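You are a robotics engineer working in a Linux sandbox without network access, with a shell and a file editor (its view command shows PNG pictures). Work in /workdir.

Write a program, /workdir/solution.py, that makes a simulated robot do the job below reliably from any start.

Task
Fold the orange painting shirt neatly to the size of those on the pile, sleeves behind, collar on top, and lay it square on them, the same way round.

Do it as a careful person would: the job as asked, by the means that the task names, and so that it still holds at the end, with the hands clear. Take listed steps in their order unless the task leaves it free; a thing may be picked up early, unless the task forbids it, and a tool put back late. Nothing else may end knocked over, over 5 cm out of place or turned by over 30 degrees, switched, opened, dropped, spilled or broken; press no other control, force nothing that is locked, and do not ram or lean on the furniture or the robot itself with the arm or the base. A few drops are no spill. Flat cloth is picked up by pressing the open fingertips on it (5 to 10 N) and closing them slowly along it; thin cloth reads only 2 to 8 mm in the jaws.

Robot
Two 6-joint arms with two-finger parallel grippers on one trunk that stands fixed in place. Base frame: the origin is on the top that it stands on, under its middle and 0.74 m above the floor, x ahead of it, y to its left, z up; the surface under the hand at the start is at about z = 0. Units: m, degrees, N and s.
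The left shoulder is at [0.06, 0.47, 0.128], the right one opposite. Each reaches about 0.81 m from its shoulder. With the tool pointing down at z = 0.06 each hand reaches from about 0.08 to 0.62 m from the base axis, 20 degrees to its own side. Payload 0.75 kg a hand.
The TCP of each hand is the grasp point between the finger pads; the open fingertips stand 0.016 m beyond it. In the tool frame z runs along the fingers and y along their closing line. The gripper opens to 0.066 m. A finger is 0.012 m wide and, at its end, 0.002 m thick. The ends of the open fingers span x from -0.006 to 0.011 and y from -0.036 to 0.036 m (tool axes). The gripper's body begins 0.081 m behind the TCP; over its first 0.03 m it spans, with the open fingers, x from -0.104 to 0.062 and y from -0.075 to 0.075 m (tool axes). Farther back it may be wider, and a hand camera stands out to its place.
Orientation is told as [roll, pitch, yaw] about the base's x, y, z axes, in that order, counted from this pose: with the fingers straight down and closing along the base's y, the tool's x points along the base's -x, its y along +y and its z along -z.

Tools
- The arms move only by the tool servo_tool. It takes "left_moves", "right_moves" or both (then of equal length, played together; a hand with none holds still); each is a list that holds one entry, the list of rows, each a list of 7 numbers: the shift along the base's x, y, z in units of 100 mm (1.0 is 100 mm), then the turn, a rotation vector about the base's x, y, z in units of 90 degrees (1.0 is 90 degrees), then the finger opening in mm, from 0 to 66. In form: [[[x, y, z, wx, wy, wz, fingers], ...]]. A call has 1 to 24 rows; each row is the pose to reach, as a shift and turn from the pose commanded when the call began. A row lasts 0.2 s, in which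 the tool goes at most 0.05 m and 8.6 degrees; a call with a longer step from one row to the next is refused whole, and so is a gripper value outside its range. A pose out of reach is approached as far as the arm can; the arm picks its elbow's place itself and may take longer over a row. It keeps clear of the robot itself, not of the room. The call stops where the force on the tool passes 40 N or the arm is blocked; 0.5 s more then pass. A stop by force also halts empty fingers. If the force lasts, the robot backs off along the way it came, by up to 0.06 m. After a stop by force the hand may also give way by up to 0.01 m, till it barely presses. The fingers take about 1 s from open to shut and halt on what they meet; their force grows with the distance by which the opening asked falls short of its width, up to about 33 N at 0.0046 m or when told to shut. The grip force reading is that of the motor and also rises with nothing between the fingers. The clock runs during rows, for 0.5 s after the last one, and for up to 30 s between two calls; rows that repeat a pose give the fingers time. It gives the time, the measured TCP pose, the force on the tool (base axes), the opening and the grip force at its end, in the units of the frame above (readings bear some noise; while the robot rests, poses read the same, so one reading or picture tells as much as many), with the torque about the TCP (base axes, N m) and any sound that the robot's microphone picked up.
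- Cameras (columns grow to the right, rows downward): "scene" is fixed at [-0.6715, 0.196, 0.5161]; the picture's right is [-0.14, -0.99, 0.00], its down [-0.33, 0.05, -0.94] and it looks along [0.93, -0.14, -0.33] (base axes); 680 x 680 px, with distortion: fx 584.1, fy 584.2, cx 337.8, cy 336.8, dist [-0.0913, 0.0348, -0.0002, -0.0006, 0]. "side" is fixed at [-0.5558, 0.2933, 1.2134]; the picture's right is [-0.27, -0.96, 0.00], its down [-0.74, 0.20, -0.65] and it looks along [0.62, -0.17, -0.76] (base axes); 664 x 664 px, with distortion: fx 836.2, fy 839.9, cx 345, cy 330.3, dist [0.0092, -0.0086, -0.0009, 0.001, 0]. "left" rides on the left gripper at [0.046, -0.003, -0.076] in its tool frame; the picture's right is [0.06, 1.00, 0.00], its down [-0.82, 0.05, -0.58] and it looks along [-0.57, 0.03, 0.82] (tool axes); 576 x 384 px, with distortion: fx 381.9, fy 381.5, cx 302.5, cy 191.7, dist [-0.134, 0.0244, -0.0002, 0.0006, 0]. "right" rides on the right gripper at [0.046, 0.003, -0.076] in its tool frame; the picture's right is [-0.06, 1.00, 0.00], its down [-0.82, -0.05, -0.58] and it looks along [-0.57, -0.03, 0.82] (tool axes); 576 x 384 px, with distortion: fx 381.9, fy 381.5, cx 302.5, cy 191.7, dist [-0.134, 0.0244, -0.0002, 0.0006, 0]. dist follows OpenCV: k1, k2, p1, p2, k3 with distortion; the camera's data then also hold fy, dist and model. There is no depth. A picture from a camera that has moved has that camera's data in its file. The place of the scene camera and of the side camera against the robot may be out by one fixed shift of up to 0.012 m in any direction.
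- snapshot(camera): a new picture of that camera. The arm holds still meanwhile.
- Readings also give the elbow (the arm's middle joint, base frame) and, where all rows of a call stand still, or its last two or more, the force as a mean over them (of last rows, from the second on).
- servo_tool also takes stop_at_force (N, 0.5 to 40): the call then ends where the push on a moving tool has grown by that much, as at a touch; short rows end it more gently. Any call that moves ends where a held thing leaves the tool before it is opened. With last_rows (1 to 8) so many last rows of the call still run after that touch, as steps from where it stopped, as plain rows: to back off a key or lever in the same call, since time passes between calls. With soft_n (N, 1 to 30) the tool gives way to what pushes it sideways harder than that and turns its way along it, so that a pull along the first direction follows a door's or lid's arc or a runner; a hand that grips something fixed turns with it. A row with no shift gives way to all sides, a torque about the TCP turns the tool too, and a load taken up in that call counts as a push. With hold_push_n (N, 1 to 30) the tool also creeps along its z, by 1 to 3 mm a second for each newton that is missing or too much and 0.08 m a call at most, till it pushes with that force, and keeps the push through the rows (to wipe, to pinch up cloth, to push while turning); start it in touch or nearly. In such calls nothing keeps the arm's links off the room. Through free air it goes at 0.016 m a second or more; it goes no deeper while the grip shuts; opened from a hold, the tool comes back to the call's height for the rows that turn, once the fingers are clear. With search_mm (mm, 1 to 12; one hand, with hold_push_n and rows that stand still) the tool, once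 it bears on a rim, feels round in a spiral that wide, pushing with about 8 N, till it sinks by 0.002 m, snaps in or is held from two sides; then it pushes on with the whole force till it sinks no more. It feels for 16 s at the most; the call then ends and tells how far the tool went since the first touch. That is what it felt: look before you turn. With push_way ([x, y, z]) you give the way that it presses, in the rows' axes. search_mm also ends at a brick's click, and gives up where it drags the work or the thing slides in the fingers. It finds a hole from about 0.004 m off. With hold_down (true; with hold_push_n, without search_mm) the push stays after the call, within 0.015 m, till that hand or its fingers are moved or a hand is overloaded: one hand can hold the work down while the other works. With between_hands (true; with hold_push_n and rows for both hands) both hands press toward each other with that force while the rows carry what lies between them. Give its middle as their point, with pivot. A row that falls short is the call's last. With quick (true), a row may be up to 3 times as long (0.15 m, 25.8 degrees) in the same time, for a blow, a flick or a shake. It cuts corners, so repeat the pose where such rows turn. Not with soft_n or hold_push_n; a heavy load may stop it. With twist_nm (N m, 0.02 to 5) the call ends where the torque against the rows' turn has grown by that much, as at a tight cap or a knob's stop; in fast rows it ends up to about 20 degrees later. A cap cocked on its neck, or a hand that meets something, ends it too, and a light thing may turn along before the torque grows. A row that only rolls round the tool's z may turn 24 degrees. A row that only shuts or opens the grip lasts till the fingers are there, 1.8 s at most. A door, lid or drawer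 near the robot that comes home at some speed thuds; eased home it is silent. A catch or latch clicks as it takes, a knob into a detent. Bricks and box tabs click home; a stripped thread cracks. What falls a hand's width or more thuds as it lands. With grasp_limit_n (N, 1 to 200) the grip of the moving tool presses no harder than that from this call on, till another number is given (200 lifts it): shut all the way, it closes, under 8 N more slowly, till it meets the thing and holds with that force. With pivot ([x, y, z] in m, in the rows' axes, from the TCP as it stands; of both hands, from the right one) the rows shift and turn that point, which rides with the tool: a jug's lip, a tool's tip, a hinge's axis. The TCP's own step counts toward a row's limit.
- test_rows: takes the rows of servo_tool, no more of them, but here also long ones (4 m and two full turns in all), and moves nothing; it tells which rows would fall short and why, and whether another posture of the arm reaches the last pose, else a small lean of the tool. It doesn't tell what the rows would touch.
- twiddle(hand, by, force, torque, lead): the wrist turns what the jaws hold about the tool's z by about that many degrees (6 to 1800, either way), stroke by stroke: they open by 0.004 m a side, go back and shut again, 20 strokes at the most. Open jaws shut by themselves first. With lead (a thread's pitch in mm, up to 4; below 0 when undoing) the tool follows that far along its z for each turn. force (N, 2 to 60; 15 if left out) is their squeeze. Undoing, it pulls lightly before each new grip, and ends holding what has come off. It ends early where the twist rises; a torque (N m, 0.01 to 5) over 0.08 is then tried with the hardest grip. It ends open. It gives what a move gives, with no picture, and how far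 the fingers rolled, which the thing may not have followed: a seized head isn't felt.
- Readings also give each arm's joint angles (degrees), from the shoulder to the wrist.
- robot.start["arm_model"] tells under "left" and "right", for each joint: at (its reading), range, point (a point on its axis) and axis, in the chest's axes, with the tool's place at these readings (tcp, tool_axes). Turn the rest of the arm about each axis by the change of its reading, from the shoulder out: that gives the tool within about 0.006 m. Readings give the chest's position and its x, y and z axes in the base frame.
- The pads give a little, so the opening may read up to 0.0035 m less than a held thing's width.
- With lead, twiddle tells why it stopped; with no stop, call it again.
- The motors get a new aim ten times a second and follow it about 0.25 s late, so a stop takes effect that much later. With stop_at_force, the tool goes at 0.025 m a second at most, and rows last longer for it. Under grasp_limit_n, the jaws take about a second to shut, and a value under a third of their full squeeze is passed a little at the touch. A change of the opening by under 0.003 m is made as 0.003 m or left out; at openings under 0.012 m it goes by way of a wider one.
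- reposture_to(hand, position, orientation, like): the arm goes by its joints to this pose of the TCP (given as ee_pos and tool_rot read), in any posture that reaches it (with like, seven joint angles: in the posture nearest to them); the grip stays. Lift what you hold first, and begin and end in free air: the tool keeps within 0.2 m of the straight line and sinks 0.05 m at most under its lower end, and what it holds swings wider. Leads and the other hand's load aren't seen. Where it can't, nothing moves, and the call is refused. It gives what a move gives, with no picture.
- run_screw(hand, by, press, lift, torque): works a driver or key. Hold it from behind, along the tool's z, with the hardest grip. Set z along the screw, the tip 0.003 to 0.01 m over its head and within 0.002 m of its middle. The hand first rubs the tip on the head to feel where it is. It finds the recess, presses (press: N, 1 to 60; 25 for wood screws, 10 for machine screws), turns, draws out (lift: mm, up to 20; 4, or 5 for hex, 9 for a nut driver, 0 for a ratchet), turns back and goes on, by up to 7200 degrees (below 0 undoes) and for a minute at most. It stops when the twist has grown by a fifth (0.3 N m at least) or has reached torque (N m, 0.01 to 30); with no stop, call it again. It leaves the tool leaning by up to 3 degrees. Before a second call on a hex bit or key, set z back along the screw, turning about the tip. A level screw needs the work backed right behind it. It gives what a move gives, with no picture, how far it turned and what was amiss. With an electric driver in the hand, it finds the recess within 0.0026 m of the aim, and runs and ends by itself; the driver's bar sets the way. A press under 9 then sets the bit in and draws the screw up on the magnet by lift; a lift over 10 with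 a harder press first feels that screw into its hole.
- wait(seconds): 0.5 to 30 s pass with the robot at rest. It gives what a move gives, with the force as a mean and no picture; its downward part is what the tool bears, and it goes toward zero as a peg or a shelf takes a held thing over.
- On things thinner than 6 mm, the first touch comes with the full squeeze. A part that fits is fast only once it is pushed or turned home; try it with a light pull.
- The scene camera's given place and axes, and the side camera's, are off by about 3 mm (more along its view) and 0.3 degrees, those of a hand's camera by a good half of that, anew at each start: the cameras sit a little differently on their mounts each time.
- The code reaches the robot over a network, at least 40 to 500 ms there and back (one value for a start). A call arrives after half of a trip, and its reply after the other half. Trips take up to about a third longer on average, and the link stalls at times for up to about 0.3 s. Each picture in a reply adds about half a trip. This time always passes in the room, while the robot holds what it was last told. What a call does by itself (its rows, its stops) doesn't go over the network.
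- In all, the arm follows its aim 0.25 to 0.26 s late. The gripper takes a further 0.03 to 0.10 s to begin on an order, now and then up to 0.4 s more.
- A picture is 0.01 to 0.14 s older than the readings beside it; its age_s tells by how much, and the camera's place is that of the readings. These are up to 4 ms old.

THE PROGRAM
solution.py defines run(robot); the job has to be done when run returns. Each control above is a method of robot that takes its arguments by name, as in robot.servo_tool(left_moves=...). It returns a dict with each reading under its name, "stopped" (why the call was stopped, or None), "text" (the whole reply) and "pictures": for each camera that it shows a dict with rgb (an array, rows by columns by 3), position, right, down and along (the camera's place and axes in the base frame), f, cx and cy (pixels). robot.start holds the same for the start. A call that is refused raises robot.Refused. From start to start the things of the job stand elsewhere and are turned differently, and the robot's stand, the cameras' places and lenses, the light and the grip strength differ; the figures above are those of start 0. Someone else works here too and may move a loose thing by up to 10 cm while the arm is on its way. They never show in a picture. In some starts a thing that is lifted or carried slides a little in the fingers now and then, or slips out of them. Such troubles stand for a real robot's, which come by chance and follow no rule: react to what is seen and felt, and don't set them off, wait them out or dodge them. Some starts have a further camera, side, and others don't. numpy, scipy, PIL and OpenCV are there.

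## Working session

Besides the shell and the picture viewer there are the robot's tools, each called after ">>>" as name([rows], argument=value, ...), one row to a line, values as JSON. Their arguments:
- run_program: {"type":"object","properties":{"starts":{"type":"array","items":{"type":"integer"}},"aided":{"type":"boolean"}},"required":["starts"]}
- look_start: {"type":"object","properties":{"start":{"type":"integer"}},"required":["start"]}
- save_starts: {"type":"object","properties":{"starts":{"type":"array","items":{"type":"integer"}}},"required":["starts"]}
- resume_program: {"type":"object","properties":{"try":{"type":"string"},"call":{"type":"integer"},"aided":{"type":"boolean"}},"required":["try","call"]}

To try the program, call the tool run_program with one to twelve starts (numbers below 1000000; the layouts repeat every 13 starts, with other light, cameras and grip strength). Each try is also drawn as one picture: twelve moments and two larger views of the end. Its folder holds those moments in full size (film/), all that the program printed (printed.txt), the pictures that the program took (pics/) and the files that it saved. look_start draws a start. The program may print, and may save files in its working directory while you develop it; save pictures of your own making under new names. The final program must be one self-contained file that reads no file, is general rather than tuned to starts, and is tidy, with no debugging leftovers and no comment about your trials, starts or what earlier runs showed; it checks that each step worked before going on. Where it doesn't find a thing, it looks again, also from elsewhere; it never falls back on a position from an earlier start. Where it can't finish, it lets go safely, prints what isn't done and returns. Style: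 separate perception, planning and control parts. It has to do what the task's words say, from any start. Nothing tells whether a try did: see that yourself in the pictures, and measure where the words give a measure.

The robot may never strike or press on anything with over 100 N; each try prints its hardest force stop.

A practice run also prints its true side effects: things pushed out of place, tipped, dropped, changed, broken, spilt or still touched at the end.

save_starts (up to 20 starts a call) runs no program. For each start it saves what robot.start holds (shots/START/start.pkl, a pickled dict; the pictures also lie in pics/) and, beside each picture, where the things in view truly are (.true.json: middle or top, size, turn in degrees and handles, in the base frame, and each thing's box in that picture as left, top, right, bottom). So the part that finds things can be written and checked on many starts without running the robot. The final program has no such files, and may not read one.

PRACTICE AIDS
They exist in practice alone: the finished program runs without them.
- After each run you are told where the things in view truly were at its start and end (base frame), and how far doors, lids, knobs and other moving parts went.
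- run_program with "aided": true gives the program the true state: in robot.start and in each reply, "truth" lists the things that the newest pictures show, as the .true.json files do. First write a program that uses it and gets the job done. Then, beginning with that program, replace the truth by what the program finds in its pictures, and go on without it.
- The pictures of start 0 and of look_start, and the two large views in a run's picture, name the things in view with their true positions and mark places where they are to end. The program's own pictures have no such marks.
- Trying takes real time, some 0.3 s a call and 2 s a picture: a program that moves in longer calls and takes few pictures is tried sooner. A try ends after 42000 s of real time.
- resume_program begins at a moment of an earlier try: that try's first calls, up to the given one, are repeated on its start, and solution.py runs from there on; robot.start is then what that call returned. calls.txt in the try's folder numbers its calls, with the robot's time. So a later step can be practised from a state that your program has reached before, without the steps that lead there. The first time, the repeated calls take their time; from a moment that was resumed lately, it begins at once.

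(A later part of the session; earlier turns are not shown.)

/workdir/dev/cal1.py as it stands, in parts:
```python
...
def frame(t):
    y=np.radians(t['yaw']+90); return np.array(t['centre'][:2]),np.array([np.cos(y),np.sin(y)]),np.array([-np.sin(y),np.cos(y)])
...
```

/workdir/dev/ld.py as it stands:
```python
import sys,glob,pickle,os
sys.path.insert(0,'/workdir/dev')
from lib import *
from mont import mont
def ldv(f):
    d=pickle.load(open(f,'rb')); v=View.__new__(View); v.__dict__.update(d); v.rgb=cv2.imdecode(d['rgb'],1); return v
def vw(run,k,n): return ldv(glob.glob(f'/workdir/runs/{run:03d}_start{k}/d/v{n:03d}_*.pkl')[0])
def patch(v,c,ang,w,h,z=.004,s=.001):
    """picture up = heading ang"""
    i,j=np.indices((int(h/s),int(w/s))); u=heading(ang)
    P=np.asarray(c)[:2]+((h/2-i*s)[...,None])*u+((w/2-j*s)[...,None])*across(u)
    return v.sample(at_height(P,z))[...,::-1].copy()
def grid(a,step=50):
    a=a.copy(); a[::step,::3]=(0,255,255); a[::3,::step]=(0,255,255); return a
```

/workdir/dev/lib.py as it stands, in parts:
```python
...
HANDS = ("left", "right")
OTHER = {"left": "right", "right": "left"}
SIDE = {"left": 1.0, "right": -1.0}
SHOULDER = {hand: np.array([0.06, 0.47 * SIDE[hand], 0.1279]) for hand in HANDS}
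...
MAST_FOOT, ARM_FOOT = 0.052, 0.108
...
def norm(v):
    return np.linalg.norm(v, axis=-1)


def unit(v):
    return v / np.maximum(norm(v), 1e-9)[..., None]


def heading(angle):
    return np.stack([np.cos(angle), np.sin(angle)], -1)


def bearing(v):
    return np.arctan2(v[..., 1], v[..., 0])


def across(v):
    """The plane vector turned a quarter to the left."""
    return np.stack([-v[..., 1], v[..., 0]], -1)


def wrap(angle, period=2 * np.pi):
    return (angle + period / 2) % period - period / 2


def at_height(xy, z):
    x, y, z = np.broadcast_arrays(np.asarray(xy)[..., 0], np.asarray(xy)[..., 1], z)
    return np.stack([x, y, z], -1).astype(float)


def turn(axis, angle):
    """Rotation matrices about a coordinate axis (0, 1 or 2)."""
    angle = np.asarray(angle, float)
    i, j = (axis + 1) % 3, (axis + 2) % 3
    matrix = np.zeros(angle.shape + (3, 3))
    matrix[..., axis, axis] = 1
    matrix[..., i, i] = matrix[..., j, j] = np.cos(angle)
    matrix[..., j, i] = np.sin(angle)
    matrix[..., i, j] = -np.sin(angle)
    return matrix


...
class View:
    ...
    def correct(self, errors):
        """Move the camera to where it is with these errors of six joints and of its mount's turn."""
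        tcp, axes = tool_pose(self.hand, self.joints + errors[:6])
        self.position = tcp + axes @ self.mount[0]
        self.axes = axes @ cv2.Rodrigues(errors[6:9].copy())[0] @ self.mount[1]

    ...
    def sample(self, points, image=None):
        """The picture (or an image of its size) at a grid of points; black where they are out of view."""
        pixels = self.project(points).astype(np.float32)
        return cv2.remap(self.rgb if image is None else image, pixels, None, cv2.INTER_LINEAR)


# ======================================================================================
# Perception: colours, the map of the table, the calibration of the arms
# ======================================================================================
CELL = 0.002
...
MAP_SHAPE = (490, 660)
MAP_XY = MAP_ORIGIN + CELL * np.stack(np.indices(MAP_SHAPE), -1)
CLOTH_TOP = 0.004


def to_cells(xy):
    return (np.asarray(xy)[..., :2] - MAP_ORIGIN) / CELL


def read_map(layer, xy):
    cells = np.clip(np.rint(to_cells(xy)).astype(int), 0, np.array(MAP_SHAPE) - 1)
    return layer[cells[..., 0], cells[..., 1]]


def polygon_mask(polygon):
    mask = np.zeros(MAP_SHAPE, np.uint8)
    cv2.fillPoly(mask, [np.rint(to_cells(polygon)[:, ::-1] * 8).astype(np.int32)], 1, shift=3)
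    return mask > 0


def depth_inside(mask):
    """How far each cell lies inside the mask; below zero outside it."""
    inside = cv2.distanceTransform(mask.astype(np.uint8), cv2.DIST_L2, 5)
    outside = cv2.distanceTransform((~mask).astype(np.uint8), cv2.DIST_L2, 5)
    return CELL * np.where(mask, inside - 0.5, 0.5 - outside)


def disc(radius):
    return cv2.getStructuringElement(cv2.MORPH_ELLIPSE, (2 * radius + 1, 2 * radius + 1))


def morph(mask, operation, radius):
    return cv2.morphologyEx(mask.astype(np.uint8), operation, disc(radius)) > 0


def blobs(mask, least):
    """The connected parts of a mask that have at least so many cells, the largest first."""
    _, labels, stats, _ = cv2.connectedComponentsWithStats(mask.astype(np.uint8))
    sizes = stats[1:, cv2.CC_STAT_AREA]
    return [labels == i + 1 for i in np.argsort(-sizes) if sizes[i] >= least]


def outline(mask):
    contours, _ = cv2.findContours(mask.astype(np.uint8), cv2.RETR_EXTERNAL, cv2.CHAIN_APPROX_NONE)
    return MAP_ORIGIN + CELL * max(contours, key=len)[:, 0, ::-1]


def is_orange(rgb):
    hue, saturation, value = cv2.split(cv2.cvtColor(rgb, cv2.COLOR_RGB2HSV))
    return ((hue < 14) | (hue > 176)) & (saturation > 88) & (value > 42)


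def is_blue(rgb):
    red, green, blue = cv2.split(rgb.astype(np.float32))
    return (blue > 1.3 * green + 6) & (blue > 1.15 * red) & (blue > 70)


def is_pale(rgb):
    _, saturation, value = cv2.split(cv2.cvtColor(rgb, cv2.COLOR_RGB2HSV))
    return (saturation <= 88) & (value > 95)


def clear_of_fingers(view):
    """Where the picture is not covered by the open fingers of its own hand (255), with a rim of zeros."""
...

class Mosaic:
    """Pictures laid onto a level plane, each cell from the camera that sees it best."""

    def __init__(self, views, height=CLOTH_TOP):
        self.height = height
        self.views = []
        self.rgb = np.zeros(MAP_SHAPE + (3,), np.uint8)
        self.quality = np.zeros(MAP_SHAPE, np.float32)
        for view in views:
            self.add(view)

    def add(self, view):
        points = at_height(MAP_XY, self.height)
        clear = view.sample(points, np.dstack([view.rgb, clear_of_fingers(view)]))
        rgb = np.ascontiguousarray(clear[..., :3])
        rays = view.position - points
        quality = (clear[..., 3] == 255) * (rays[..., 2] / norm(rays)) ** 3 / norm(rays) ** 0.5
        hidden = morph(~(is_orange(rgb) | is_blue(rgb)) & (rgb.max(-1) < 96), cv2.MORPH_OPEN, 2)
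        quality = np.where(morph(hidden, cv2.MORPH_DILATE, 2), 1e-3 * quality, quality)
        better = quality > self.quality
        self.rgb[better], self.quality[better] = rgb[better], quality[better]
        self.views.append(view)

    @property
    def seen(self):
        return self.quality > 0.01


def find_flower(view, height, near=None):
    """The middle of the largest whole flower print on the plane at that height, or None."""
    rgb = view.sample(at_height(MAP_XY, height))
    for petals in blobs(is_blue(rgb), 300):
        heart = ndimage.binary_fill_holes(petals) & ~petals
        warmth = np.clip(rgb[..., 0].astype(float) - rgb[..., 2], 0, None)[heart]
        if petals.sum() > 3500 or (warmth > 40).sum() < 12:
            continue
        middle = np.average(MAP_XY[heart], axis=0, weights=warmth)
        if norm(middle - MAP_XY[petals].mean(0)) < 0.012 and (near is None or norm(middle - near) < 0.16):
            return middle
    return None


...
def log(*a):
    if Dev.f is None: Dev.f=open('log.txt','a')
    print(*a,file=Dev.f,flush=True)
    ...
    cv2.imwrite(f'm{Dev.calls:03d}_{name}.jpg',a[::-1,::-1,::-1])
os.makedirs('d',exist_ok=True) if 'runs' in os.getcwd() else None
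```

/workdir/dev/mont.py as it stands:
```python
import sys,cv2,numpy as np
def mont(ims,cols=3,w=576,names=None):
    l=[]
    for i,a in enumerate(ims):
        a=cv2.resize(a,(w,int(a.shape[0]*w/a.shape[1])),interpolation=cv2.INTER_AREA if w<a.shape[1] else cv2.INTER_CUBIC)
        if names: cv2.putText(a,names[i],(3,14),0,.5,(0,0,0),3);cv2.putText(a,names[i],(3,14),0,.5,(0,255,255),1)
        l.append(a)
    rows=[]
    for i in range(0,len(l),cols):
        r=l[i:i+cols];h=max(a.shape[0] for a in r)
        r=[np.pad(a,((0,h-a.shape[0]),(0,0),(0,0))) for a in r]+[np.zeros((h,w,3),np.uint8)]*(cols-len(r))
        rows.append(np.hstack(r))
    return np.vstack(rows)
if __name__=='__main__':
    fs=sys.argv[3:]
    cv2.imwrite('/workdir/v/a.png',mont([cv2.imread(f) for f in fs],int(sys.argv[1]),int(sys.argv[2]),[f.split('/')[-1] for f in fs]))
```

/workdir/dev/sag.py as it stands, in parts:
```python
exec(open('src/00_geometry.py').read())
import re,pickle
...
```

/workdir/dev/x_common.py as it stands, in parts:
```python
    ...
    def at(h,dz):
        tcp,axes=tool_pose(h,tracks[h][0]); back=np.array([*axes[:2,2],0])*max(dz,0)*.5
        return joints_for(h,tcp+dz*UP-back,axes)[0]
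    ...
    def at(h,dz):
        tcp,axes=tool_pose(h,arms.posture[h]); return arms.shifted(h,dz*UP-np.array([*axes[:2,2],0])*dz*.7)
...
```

View /workdir/v/a.png

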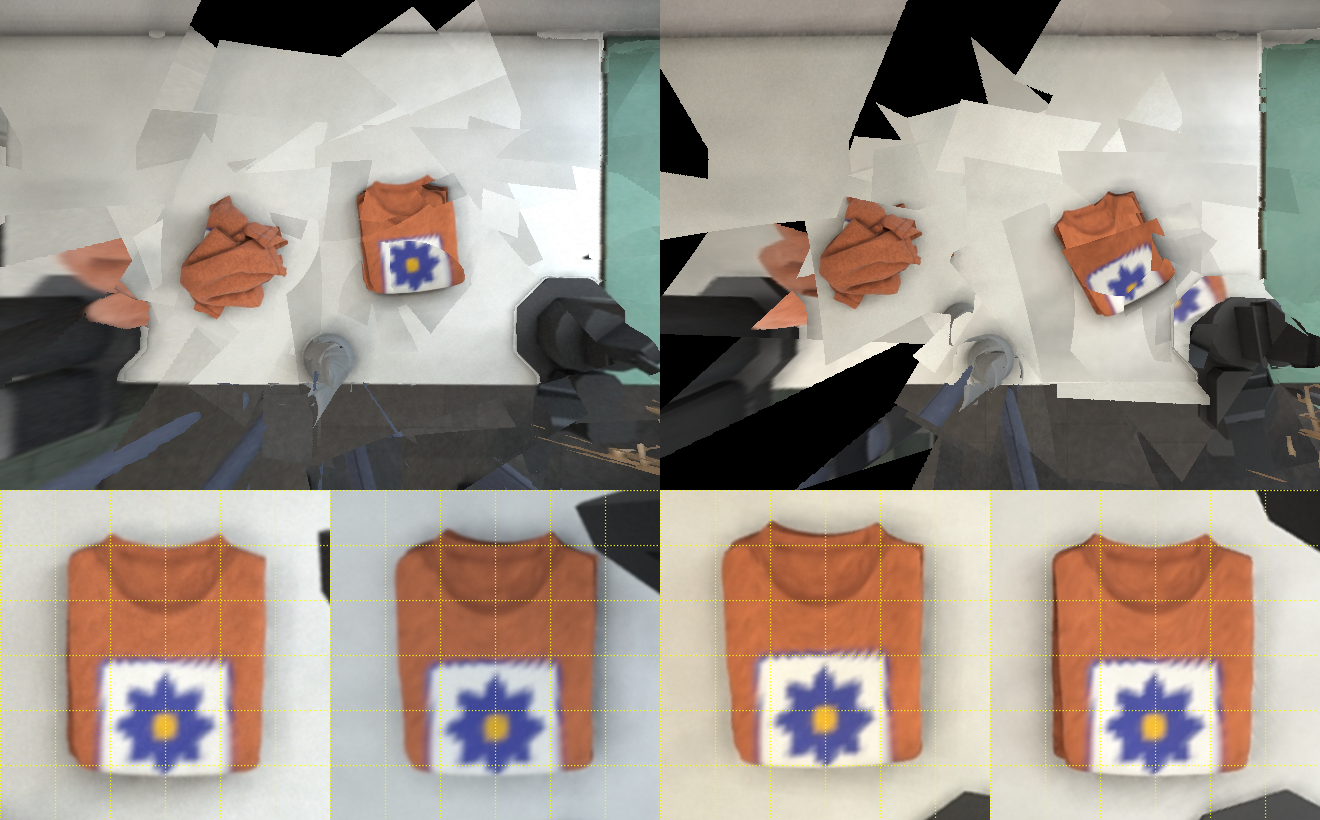

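```bash
cd /workdir; python3 - <<'E'
import re
s=open('src/00_geometry.py').read()
s=s.replace('''def turn(axis, angle):''','''class Frame:
    """A place and a heading on the table, or an array of such."""

    def __init__(self, origin, angle):
        self.origin, self.angle = np.asarray(origin, float), np.asarray(angle, float)
        self.ahead = heading(self.angle)

    def to_table(self, local):
        local = np.asarray(local, float)
        return self.origin + local[..., :1] * self.ahead + local[..., 1:] * across(self.ahead)

    def to_local(self, xy):
        x, y = np.moveaxis(xy - self.origin, -1, 0)
        cos, sin = np.moveaxis(self.ahead, -1, 0)
        return np.stack([x * cos + y * sin, y * cos - x * sin], -1)

    def beyond(self, xy):
        """How far points lie ahead of the line that runs across the heading."""
        return self.to_local(xy)[..., 0]

    def mirror(self, xy):
        return xy - 2 * self.beyond(xy)[..., None] * self.ahead


def turn(axis, angle):''')
open('src/00_geometry.py','w').write(s)

s=open('src/10_seeing.py').read()
a=s.index('class Mosaic:'); b=s.index('def find_flower')
s=s[:a]+s[b:]
s=s.replace('''def read_map(layer, xy):
    cells = np.clip(np.rint(to_cells(xy)).astype(int), 0, np.array(MAP_SHAPE) - 1)
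    return layer[cells[..., 0], cells[..., 1]]
''','''def read_map(layer, xy):
    cells = to_cells(xy)
    return ndimage.map_coordinates(layer, cells.reshape(-1, 2).T, order=1, mode="nearest").reshape(cells.shape[:-1])
''')
s=s.replace('''def is_pale(rgb):
    _, saturation, value = cv2.split(cv2.cvtColor(rgb, cv2.COLOR_RGB2HSV))
    return (saturation <= 88) & (value > 95)


''','')
s=s.replace("(blue > 1.3 * green + 6)","(blue > 1.36 * green + 6)")
s=s.replace('''def is_orange(rgb):''','''def hull(points):
    """The convex hull, counter-clockwise."""
    return cv2.convexHull(np.float32(points))[:, 0].astype(float)


def box(low, high):
    return np.array([[low[0], low[1]], [high[0], low[1]], [high[0], high[1]], [low[0], high[1]]])


def lattice(low, high, step):
    return np.stack(np.meshgrid(*[np.arange(a, b + step / 2, step) for a, b in zip(low, high)], indexing="ij"), -1)


def around(polygon, step):
    """Points all round a polygon, at most step apart."""
    return np.concatenate([np.linspace(a, b, int(np.ceil(norm(b - a) / step)), endpoint=False)
                           for a, b in zip(polygon, np.roll(polygon, -1, 0))])


def is_orange(rgb):''')
s=s.replace("# Perception: colours, the map of the table, the calibration of the arms","# Perception: colours, the map of the table and the calibration of the arms")
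s=s.replace("CLOTH_TOP = 0.004\n","")
open('src/10_seeing.py','w').write(s)
E
cat > src/12_bench.py <<'E'
# ======================================================================================
# Perception: the pile and the table
# ======================================================================================

USUAL_PILE_HEIGHT = 0.036
FLOWER_TO_COLLAR = 0.173
TABLE_HALF_WIDTH = 0.55


def find_chest(view, height, near=None):
    """The frame of a folded shirt's top (from its flower toward its collar), or None."""
    flower = find_flower(view, height, near)
    if flower is None:
        return None
    angles = np.radians(np.arange(0, 360, 2.5))
    rings = at_height(flower + np.arange(0.028, 0.042, 0.001)[:, None, None] * heading(angles), height)
    if view.sample(rings, clear_of_fingers(view)).min() < 255:
        return None
    petal = np.angle(-(view.sample(rings)[..., 1] * np.exp(8j * angles)).sum()) / 8
    frames = [Frame(flower, wrap(petal + i * np.pi / 4)) for i in range(8)]
    shoulders = lattice([0.075, -0.065], [0.14, 0.065], 0.005)
    shares = [is_orange(view.sample(at_height(frame.to_table(shoulders), height))).mean() for frame in frames]
    return frames[np.argmax(shares)] if max(shares) > 0.85 else None


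def measure_top(view, chest, height):
    """How far a folded shirt reaches behind its flower and how wide it is; None unless it is seen whole."""
    local = lattice([-0.12, -0.15], [0.22, 0.15], CELL)
    points = at_height(chest.to_table(local), height)
    cloth = blobs(is_orange(view.sample(points)), 1)[0]
    clear = view.sample(points, clear_of_fingers(view)) == 255
    if not ndimage.binary_erosion(clear, iterations=2)[cloth].all():
        return None
    return -np.percentile(local[cloth][:, 0], 0.3), CELL * np.median(cloth[np.abs(local[:, 0, 0] - 0.1) < 0.03].sum(1))


class Pile:
    """The folded shirts. Their frame lies at the top one's flower and heads toward its collar."""

    def __init__(self, frame, height, tail, width):
        self.frame, self.height, self.tail, self.width = frame, height, tail, width
        self.length = tail + FLOWER_TO_COLLAR

    def corners(self, margin=0.0):
        half = self.width / 2 + margin
        return self.frame.to_table(box([-self.tail - margin, -half], [FLOWER_TO_COLLAR + margin, half]))

    def distance(self, xy):
        middle = [(FLOWER_TO_COLLAR - self.tail) / 2, 0]
        excess = np.abs(self.frame.to_local(xy) - middle) - [self.length / 2, self.width / 2]
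        return norm(np.maximum(excess, 0)) + np.minimum(excess.max(-1), 0)

    def shadow(self, view, height):
        """The cells of the plane at that height which the pile covers or hides from the camera."""
        corners, camera = self.corners(0.014), view.position
        cast = camera[:2] + (corners - camera[:2]) * (camera[2] - height) / (camera[2] - self.height)
        return polygon_mask(hull(np.vstack([corners, cast])))


def find_pile(views, height, near=None):
    """The pile as the last of these views that looks well down on it shows it, or None."""
    found = []
    for view in views:
        chest = find_chest(view, height, near)
        size = chest and measure_top(view, chest, height)
        if size and 0.02 < size[0] < 0.1 and 0.14 < size[1] < 0.25:
            found.append((unit(view.position - at_height(chest.origin, height))[2], chest, size))
    if not found:
        return None
    steepest = max(steepness for steepness, _, _ in found)
    found = [entry for entry in found if entry[0] > steepest - 0.1]
    return Pile(found[-1][1], height, *np.percentile([size for _, _, size in found], 35, axis=0))


def find_table_ends(views):
    """The x of the table's back and front ends, each with whether a wall may stand there."""
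    steps, counts, falls = (np.zeros(MAP_SHAPE[0]) for _ in range(3))
    points, rows = at_height(MAP_XY, 0), MAP_XY[:, 0, 0]
    for view in views:
        rgb = view.sample(points)
        usable = (view.sample(points, clear_of_fingers(view)) == 255) & ~is_orange(rgb)
        usable &= (unit(view.position - points)[..., 2] > 0.5) & (np.abs(MAP_XY[..., 1]) < 0.4)
        usable = morph(usable, cv2.MORPH_ERODE, 10)
        shade = cv2.blur(np.log(rgb.mean(-1) + 8), (9, 1))
        steps += (usable & (np.ptp([np.roll(shade, i, 0) for i in range(-3, 4)], axis=0) > 0.1)).sum(1)
        falls += (usable & (np.abs(np.roll(shade, 8, 0) - np.roll(shade, -8, 0)) > 0.5)).sum(1)
        counts += usable.sum(1)
    steps, falls = steps / (counts + 10), falls / (counts + 10)
    ends = []
    for outward in (np.nonzero(rows < -0.02)[0][::-1], np.nonzero(rows > 0.3)[0]):
        edge = outward[steps[outward] > 0.6]
        if len(edge):
            edge = edge[np.abs(edge - edge[0]) <= 8]
            ends.append((rows[edge].mean(), falls[edge].mean() < 0.5))
        else:
            ends.append((rows[[outward[0], *outward[counts[outward] > 30]][-1]], True))
    return ends


class Bench:
    """The table with the pile. The folder is the hand on the free half, the stacker the one beside the pile."""

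    def __init__(self, pile, ends):
        self.pile = pile
        (self.back, wall_behind), (self.front, wall_ahead) = ends
        self.walls = self.back - (0 if wall_behind else 0.2), self.front + (0 if wall_ahead else 0.25)
        self.folder = "left" if pile.corners().mean(0)[1] < 0 else "right"
        self.stacker = OTHER[self.folder]
        self.side = SIDE[self.folder]

    def on_table(self, xy):
        """How far points lie inside the table's rim."""
        x, y = np.moveaxis(xy, -1, 0)
        return np.minimum(np.minimum(x - self.back, self.front - x), TABLE_HALF_WIDTH - np.abs(y))

    def clearance(self, xy):
        """How far points are from what stands on the table or beside it."""
        return np.min([norm(xy) - MAST_FOOT, self.pile.distance(xy) - 0.012,
                       xy[..., 0] - self.walls[0], self.walls[1] - xy[..., 0],
                       *[norm(xy - SHOULDER[hand][:2]) - ARM_FOOT for hand in HANDS]], 0)


E
cat > src/14_shirt.py <<'E'
# ======================================================================================
# Perception: the shirt
# ======================================================================================

# The flat pattern: along from the middle of the hem toward the collar, and across.
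HEM_CORNER, ARMPIT, CUFF_LOW, CUFF_TOP, COLLAR_TIP, NAPE = np.array(
    [[0, 0.155], [0.256, 0.157], [0.244, 0.197], [0.33, 0.251], [0.44, 0.052], [0.427, 0]])
HALF_PATTERN = np.array([HEM_CORNER, ARMPIT, CUFF_LOW, CUFF_TOP, [0.395, 0.136], [0.428, 0.064], COLLAR_TIP,
                         [0.429, 0.035]])
PATTERN = np.vstack([HALF_PATTERN, NAPE, HALF_PATTERN[::-1] * [1, -1]])
PATTERN_RIM = around(PATTERN, 0.02)
PATTERN_DEPTH = depth_inside(polygon_mask(PATTERN)) - CELL / 2
# The rounded edge of a fold lies this far inside the line about which the cloth is mirrored.
FOLD_LOSS = 0.006


class Sight:
    """The shirt's silhouette on a level plane, each cell from the camera that sees it best."""

    def __init__(self, bench, height):
        self.bench, self.height = bench, height
        self.views = []
        self.rgb = np.zeros(MAP_SHAPE + (3,), np.uint8)
        self.quality = np.zeros(MAP_SHAPE)
        self.ground = (bench.on_table(MAP_XY) > 0.004) & (bench.clearance(MAP_XY) > 0.004)
        self.cloth = self.petals = self.unknown = self.leeway = self.rim = None

    def add(self, view):
        points = at_height(MAP_XY, self.height)
        rgb = view.sample(points)
        robot = morph(~(is_orange(rgb) | is_blue(rgb)) & (rgb.max(-1) < 88), cv2.MORPH_OPEN, 3)
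        clear = (view.sample(points, clear_of_fingers(view)) == 255) & ~morph(robot, cv2.MORPH_DILATE, 3)
        quality = (clear & ~self.bench.pile.shadow(view, self.height)) * unit(view.position - points)[..., 2]
        better = (quality > np.maximum(self.quality, 0.5)) & self.ground
        self.rgb[better], self.quality[better] = rgb[better], quality[better]
        self.views.append(view)
        self.trace_cloth()

    def trace_cloth(self):
        blue = is_blue(self.rgb)
        parts = blobs(morph(morph(is_orange(self.rgb) | blue, cv2.MORPH_CLOSE, 2), cv2.MORPH_OPEN, 1), 150)
        parts = [part for part in parts if blue[part].mean() < 0.5]
        if parts:
            self.cloth = ndimage.binary_fill_holes(parts[0])
            self.petals = morph(blue, cv2.MORPH_OPEN, 2) & polygon_mask(hull(outline(self.cloth)))
            self.unknown = ((self.quality == 0) | (depth_inside(self.petals) > -0.042)) & ~self.cloth
            self.leeway = depth_inside(self.cloth | self.unknown)
            rim = outline(self.cloth)[::3]
            known = read_map(depth_inside(self.unknown), rim) < -0.006
            self.rim = rim[known] if known.sum() > 10 else rim

    def gaps(self):
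        """The cells that have still to be looked at."""
        wanted = (self.quality < 0.8) & self.ground & (self.bench.clearance(MAP_XY) > 0.02)
        if self.cloth is not None:
            wanted &= (depth_inside(self.cloth) > -0.012) & ((depth_inside(self.cloth) < 0.02) | (self.quality == 0))
        return morph(wanted, cv2.MORPH_OPEN, 2)

    def shows_print(self):
        return self.petals.sum() > 120

    def corners(self):
        """The points of the silhouette that stick out, and how sharply (0 at a straight edge, 0.5 at a square one)."""
        rim, window = outline(self.cloth), disc(14).astype(np.float32)
        sharpness = 1 - 2 * read_map(cv2.filter2D(self.cloth.astype(np.float32), -1, window / window.sum()), rim)
        sharpness = ndimage.gaussian_filter1d(sharpness, 1.5, mode="wrap")
        peaks = (sharpness == ndimage.maximum_filter1d(sharpness, 21, mode="wrap")) & (sharpness > 0.08)
        peaks[np.argmax(sharpness)] = True
        return rim[peaks], sharpness[peaks]

    def grip_at(self, corner):
        """Where to pinch a corner: a frame just inside it that heads out of the cloth."""
        middle = MAP_XY[self.cloth & (norm(MAP_XY - corner) < 0.03)].mean(0)
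        return Frame(middle, bearing(corner - middle))

    def corner_near(self, expected, outward):
        """The point of the silhouette that stands for a corner expected there."""
        rim = outline(self.cloth)
        return rim[np.argmax((rim - expected) @ outward - 0.5 * norm(rim - expected))]


class Lie:
    """How the shirt lies: the pattern's frame, its stretch and shear, and the lines (frames that head out of
    the cloth) about which parts of it are folded over."""

    def __init__(self, frame, folds=(), strain=(0, 0, 0)):
        self.frame, self.folds, self.strain = frame, list(folds), np.asarray(strain, float)
        self.warp = np.array([[1 + strain[0], 0], [strain[2], 1 + strain[1]]])

    def place(self, pattern_points):
        """Where points of the pattern would lie without the folds."""
        return self.frame.to_table(np.asarray(pattern_points) @ self.warp)

    def in_pattern(self, xy):
        return self.frame.to_local(xy) @ np.linalg.inv(self.warp)

    def flat_depth(self, xy):
        return read_map(PATTERN_DEPTH, self.in_pattern(xy))

    def depth(self, xy):
        """How far points lie inside the silhouette that the shirt has if it lies so."""
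        depth = np.max([self.flat_depth(xy)] + [self.flat_depth(fold.mirror(xy)) for fold in self.folds], 0)
        for fold in self.folds:
            depth = np.minimum(depth, -fold.beyond(xy) - FOLD_LOSS)
        return depth

    def lack(self, sight, pattern_points=PATTERN_RIM):
        """How far points of the pattern fall outside the cloth that is seen."""
        xy = self.place(pattern_points)
        for fold in self.folds:
            beyond = fold.beyond(xy)
            xy = xy - (beyond + np.maximum(np.abs(beyond), FOLD_LOSS))[..., None] * fold.ahead
        return np.maximum(-read_map(sight.leeway, xy), 0)

    def misfit(self, sight, stride=1):
        """The mean distance between the two silhouettes."""
        return sum(np.minimum(np.abs(misses), 0.03).mean(-1)
                   for misses in (self.depth(sight.rim[::2 * stride]), self.lack(sight, PATTERN_RIM[::stride])))

    def refined(self, sight):
        """The lie near this one that fits the silhouette best."""
        def varied(change):
            folds = [Frame(fold.to_table([shift, 0]), fold.angle + 4 * swing)
                     for fold, (shift, swing) in zip(self.folds, change[6:].reshape(-1, 2))]
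            return Lie(Frame(self.frame.origin + change[:2], self.frame.angle + 4 * change[2]), folds, 4 * change[3:6])

        def residuals(change):
            lie = varied(change)
            return np.r_[lie.depth(sight.rim), lie.lack(sight), [0.8, 0.8, 0.3] * lie.strain, 0.2 * change]

        start = np.r_[0, 0, 0, self.strain / 4, np.zeros(2 * len(self.folds))]
        return varied(least_squares(residuals, start, loss="soft_l1", f_scale=0.003, x_scale=0.01, max_nfev=30).x)


def recognise(sight):
    """The lie, flat or folded once along a long straight edge, that explains the silhouette best."""
    edge_ends = cv2.approxPolyDP(np.float32(hull(outline(sight.cloth))), 0.008, True)[:, 0]
    edges = np.roll(edge_ends, -1, 0) - edge_ends
    choices = [[]]
    for i in np.argsort(-norm(edges))[:4]:
        outward = -across(unit(edges[i]))
        choices.append([Frame(edge_ends[i] + edges[i] / 2 + FOLD_LOSS * outward, bearing(outward))])
    corners, sharpness = sight.corners()
    corners = corners[np.argsort(-sharpness)[:7]]
    marks = np.array([mark * [1, sign] for mark in (HEM_CORNER, CUFF_TOP, COLLAR_TIP) for sign in (1, -1)])
    corner, mark, angle = [index.ravel() for index in np.indices((len(corners), len(marks), 72))]
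    angles = np.radians(5 * angle)
    origins = Frame(corners[corner], angles).to_table(-marks[mark])
    lies = []
    for folds in choices:
        misfits = Lie(Frame(origins[:, None], angles[:, None]), folds).misfit(sight, 2)
        for _ in range(3):
            best = np.argmin(misfits)
            lies.append(Lie(Frame(origins[best], angles[best]), folds).refined(sight))
            misfits[np.abs(wrap(angles - angles[best])) < 0.4] = np.inf
    return min(lies, key=lambda lie: lie.misfit(sight) + 0.001 * len(lie.folds))


E
python3 - <<'E'
s=open('/workdir/dev/hooks.py').read()
s=s.replace("os.makedirs('d'","""def lie_polys(lie):
    m=lie.depth(MAP_XY)>0
    P=lie.place(around(PATTERN,.004))
    for f in lie.folds: P=np.where(f.beyond(P)[:,None]>0,f.mirror(P),P)
    return [P]
def draw(rgb,marks=(),polys=(),cloth=None,half=.33,z=2):
    a=cv2.resize(rgb,None,fx=z,fy=z,interpolation=cv2.INTER_LINEAR)
    for p in polys: cv2.polylines(a,[np.int32(to_cells(p)[:,::-1]*z+z/2)],True,(0,255,0),1)
    for m in marks: cv2.circle(a,tuple(np.int32(to_cells(m)[::-1]*z+z/2).tolist()),4,(0,255,255),-1)
    if cloth is not None:
        P=MAP_XY[cloth]; c=np.int32(to_cells((P.min(0)+P.max(0))/2)*z); n=int(half/CELL*z)
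        a=np.pad(a,((n,n),(n,n),(0,0)))[c[0]:c[0]+2*n,c[1]:c[1]+2*n]
    return np.ascontiguousarray(a[::-1,::-1,::-1])
os.makedirs('d'""")
open('/workdir/dev/hooks.py','w').write(s)
E
cat src/*.py dev/hooks.py > dev/lib.py
cat > /tmp/t1.py <<'E'
import sys; sys.path.insert(0,'/workdir/dev')
from ld import *
ims=[];names=[]
for k in (0,3,4,9,10):
    F=sorted(glob.glob(f'/workdir/runs/006_start{k}/d/v0*_[lr]*.pkl')); V={int(f.split('/')[-1][1:4]):ldv(f) for f in F}
    st,_=pickle.load(open(f'/workdir/runs/006_start{k}/d/st028.pkl','rb'))
    for v in V.values(): v.correct(st['errors'][v.hand])
    C=[v for n,v in V.items() if n<27]; t=time.time(); pile=find_pile(C,.036); t1=time.time(); ends=find_table_ends(C)
    p=max([t for v in C for t in v.truth if 'folded' in t['name']],key=lambda t:t['centre'][2])
    print(k,pile.corners().mean(0)-p['centre'][:2],np.degrees(pile.frame.angle)-p['yaw']-90,pile.tail,pile.width,ends,t1-t,time.time()-t1)
    b=Bench(pile,ends)
    for ns in ((28,),(55,57),(66,68)):
        if ns[0] not in V: continue
        t=time.time(); s=Sight(b,.004)
        for n in ns: s.add(V[n])
        t1=time.time(); lie=recognise(s); print(ns,round(lie.misfit(s)*1e3,1),lie.strain,len(lie.folds),s.gaps().sum(),round(t1-t,1),round(time.time()-t1,1))
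        ims.append(draw(s.rgb,s.corners()[0],lie_polys(lie),s.cloth)); names.append(f'{k} {lie.misfit(s)*1e3:.1f}')
cv2.imwrite('/workdir/v/a.png',mont(ims,5,320,names))
E
python3 /tmp/t1.py
```

```text
0 [0.0039 0.001 ] -0.07811009019269477 0.03599999999999992 0.18 [(np.float64(-0.049), np.False_), (np.float64(0.644), np.True_)] 1.368757724761963 2.4448869228363037
(28,) 12.5 [ 0.0035 -0.0317  0.0132] 1 292 0.2 1.1
(55, 57) 4.1 [ 0.005  -0.0225  0.0083] 1 193 0.4 1.1
(66, 68) 9.6 [ 0.23    0.0007 -0.0033] 0 364 0.4 1.4
3 [0.0022 0.0046] 1.4306108376537736 0.03399999999999992 0.19 [(np.float64(-0.048), np.False_), (np.float64(0.644), np.True_)] 1.065345287322998 2.5223419666290283
(28,) 12.0 [ 0.2629  0.6272 -0.0027] 0 180 0.3 1.6
(55, 57) 13.0 [ 0.4337  0.3853 -0.1097] 0 445 0.3 1.0
4 [0.0005 0.0018] 0.915517773003657 0.03799999999999992 0.1807 [(np.float64(-0.049), np.False_), (np.float64(0.644), np.True_)] 0.9314894676208496 1.65690279006958
(28,) 11.4 [ 0.0241 -0.0557  0.0031] 1 173 0.2 1.1
(55, 57) 3.6 [ 0.0003  0.0019 -0.0078] 1 0 0.3 1.0
(66, 68) 4.0 [ 0.007  -0.0183  0.028 ] 1 585 0.3 1.1
9 [-0.002   0.0057] 1.4868404781087463 0.03739999999999992 0.196 [(np.float64(-0.053000000000000005), np.False_), (np.float64(0.64), np.True_)] 1.088634729385376 1.56141996383667
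(28,) 10.4 [ 0.0009 -0.0013 -0.0094] 1 142 0.2 1.1
(55, 57) 5.9 [-0.0042 -0.0198  0.1099] 1 0 0.3 1.1
(66, 68) 4.7 [-0.0166 -0.0112  0.0185] 1 590 0.3 1.1
10 [0.0022 0.0038] 0.5000035021370621 0.03599999999999992 0.182 [(np.float64(-0.048), np.False_), (np.float64(0.642), np.True_)] 1.468449354171753 2.5341203212738037
(28,) 12.6 [0.0008 0.0209 0.0212] 1 243 0.3 1.6
(55, 57) 4.6 [ 0.0215  0.0114 -0.0531] 1 0 0.4 1.7
(66, 68) 12.6 [0.3289 0.0001 0.7456] 1 0 0.5 1.7
```

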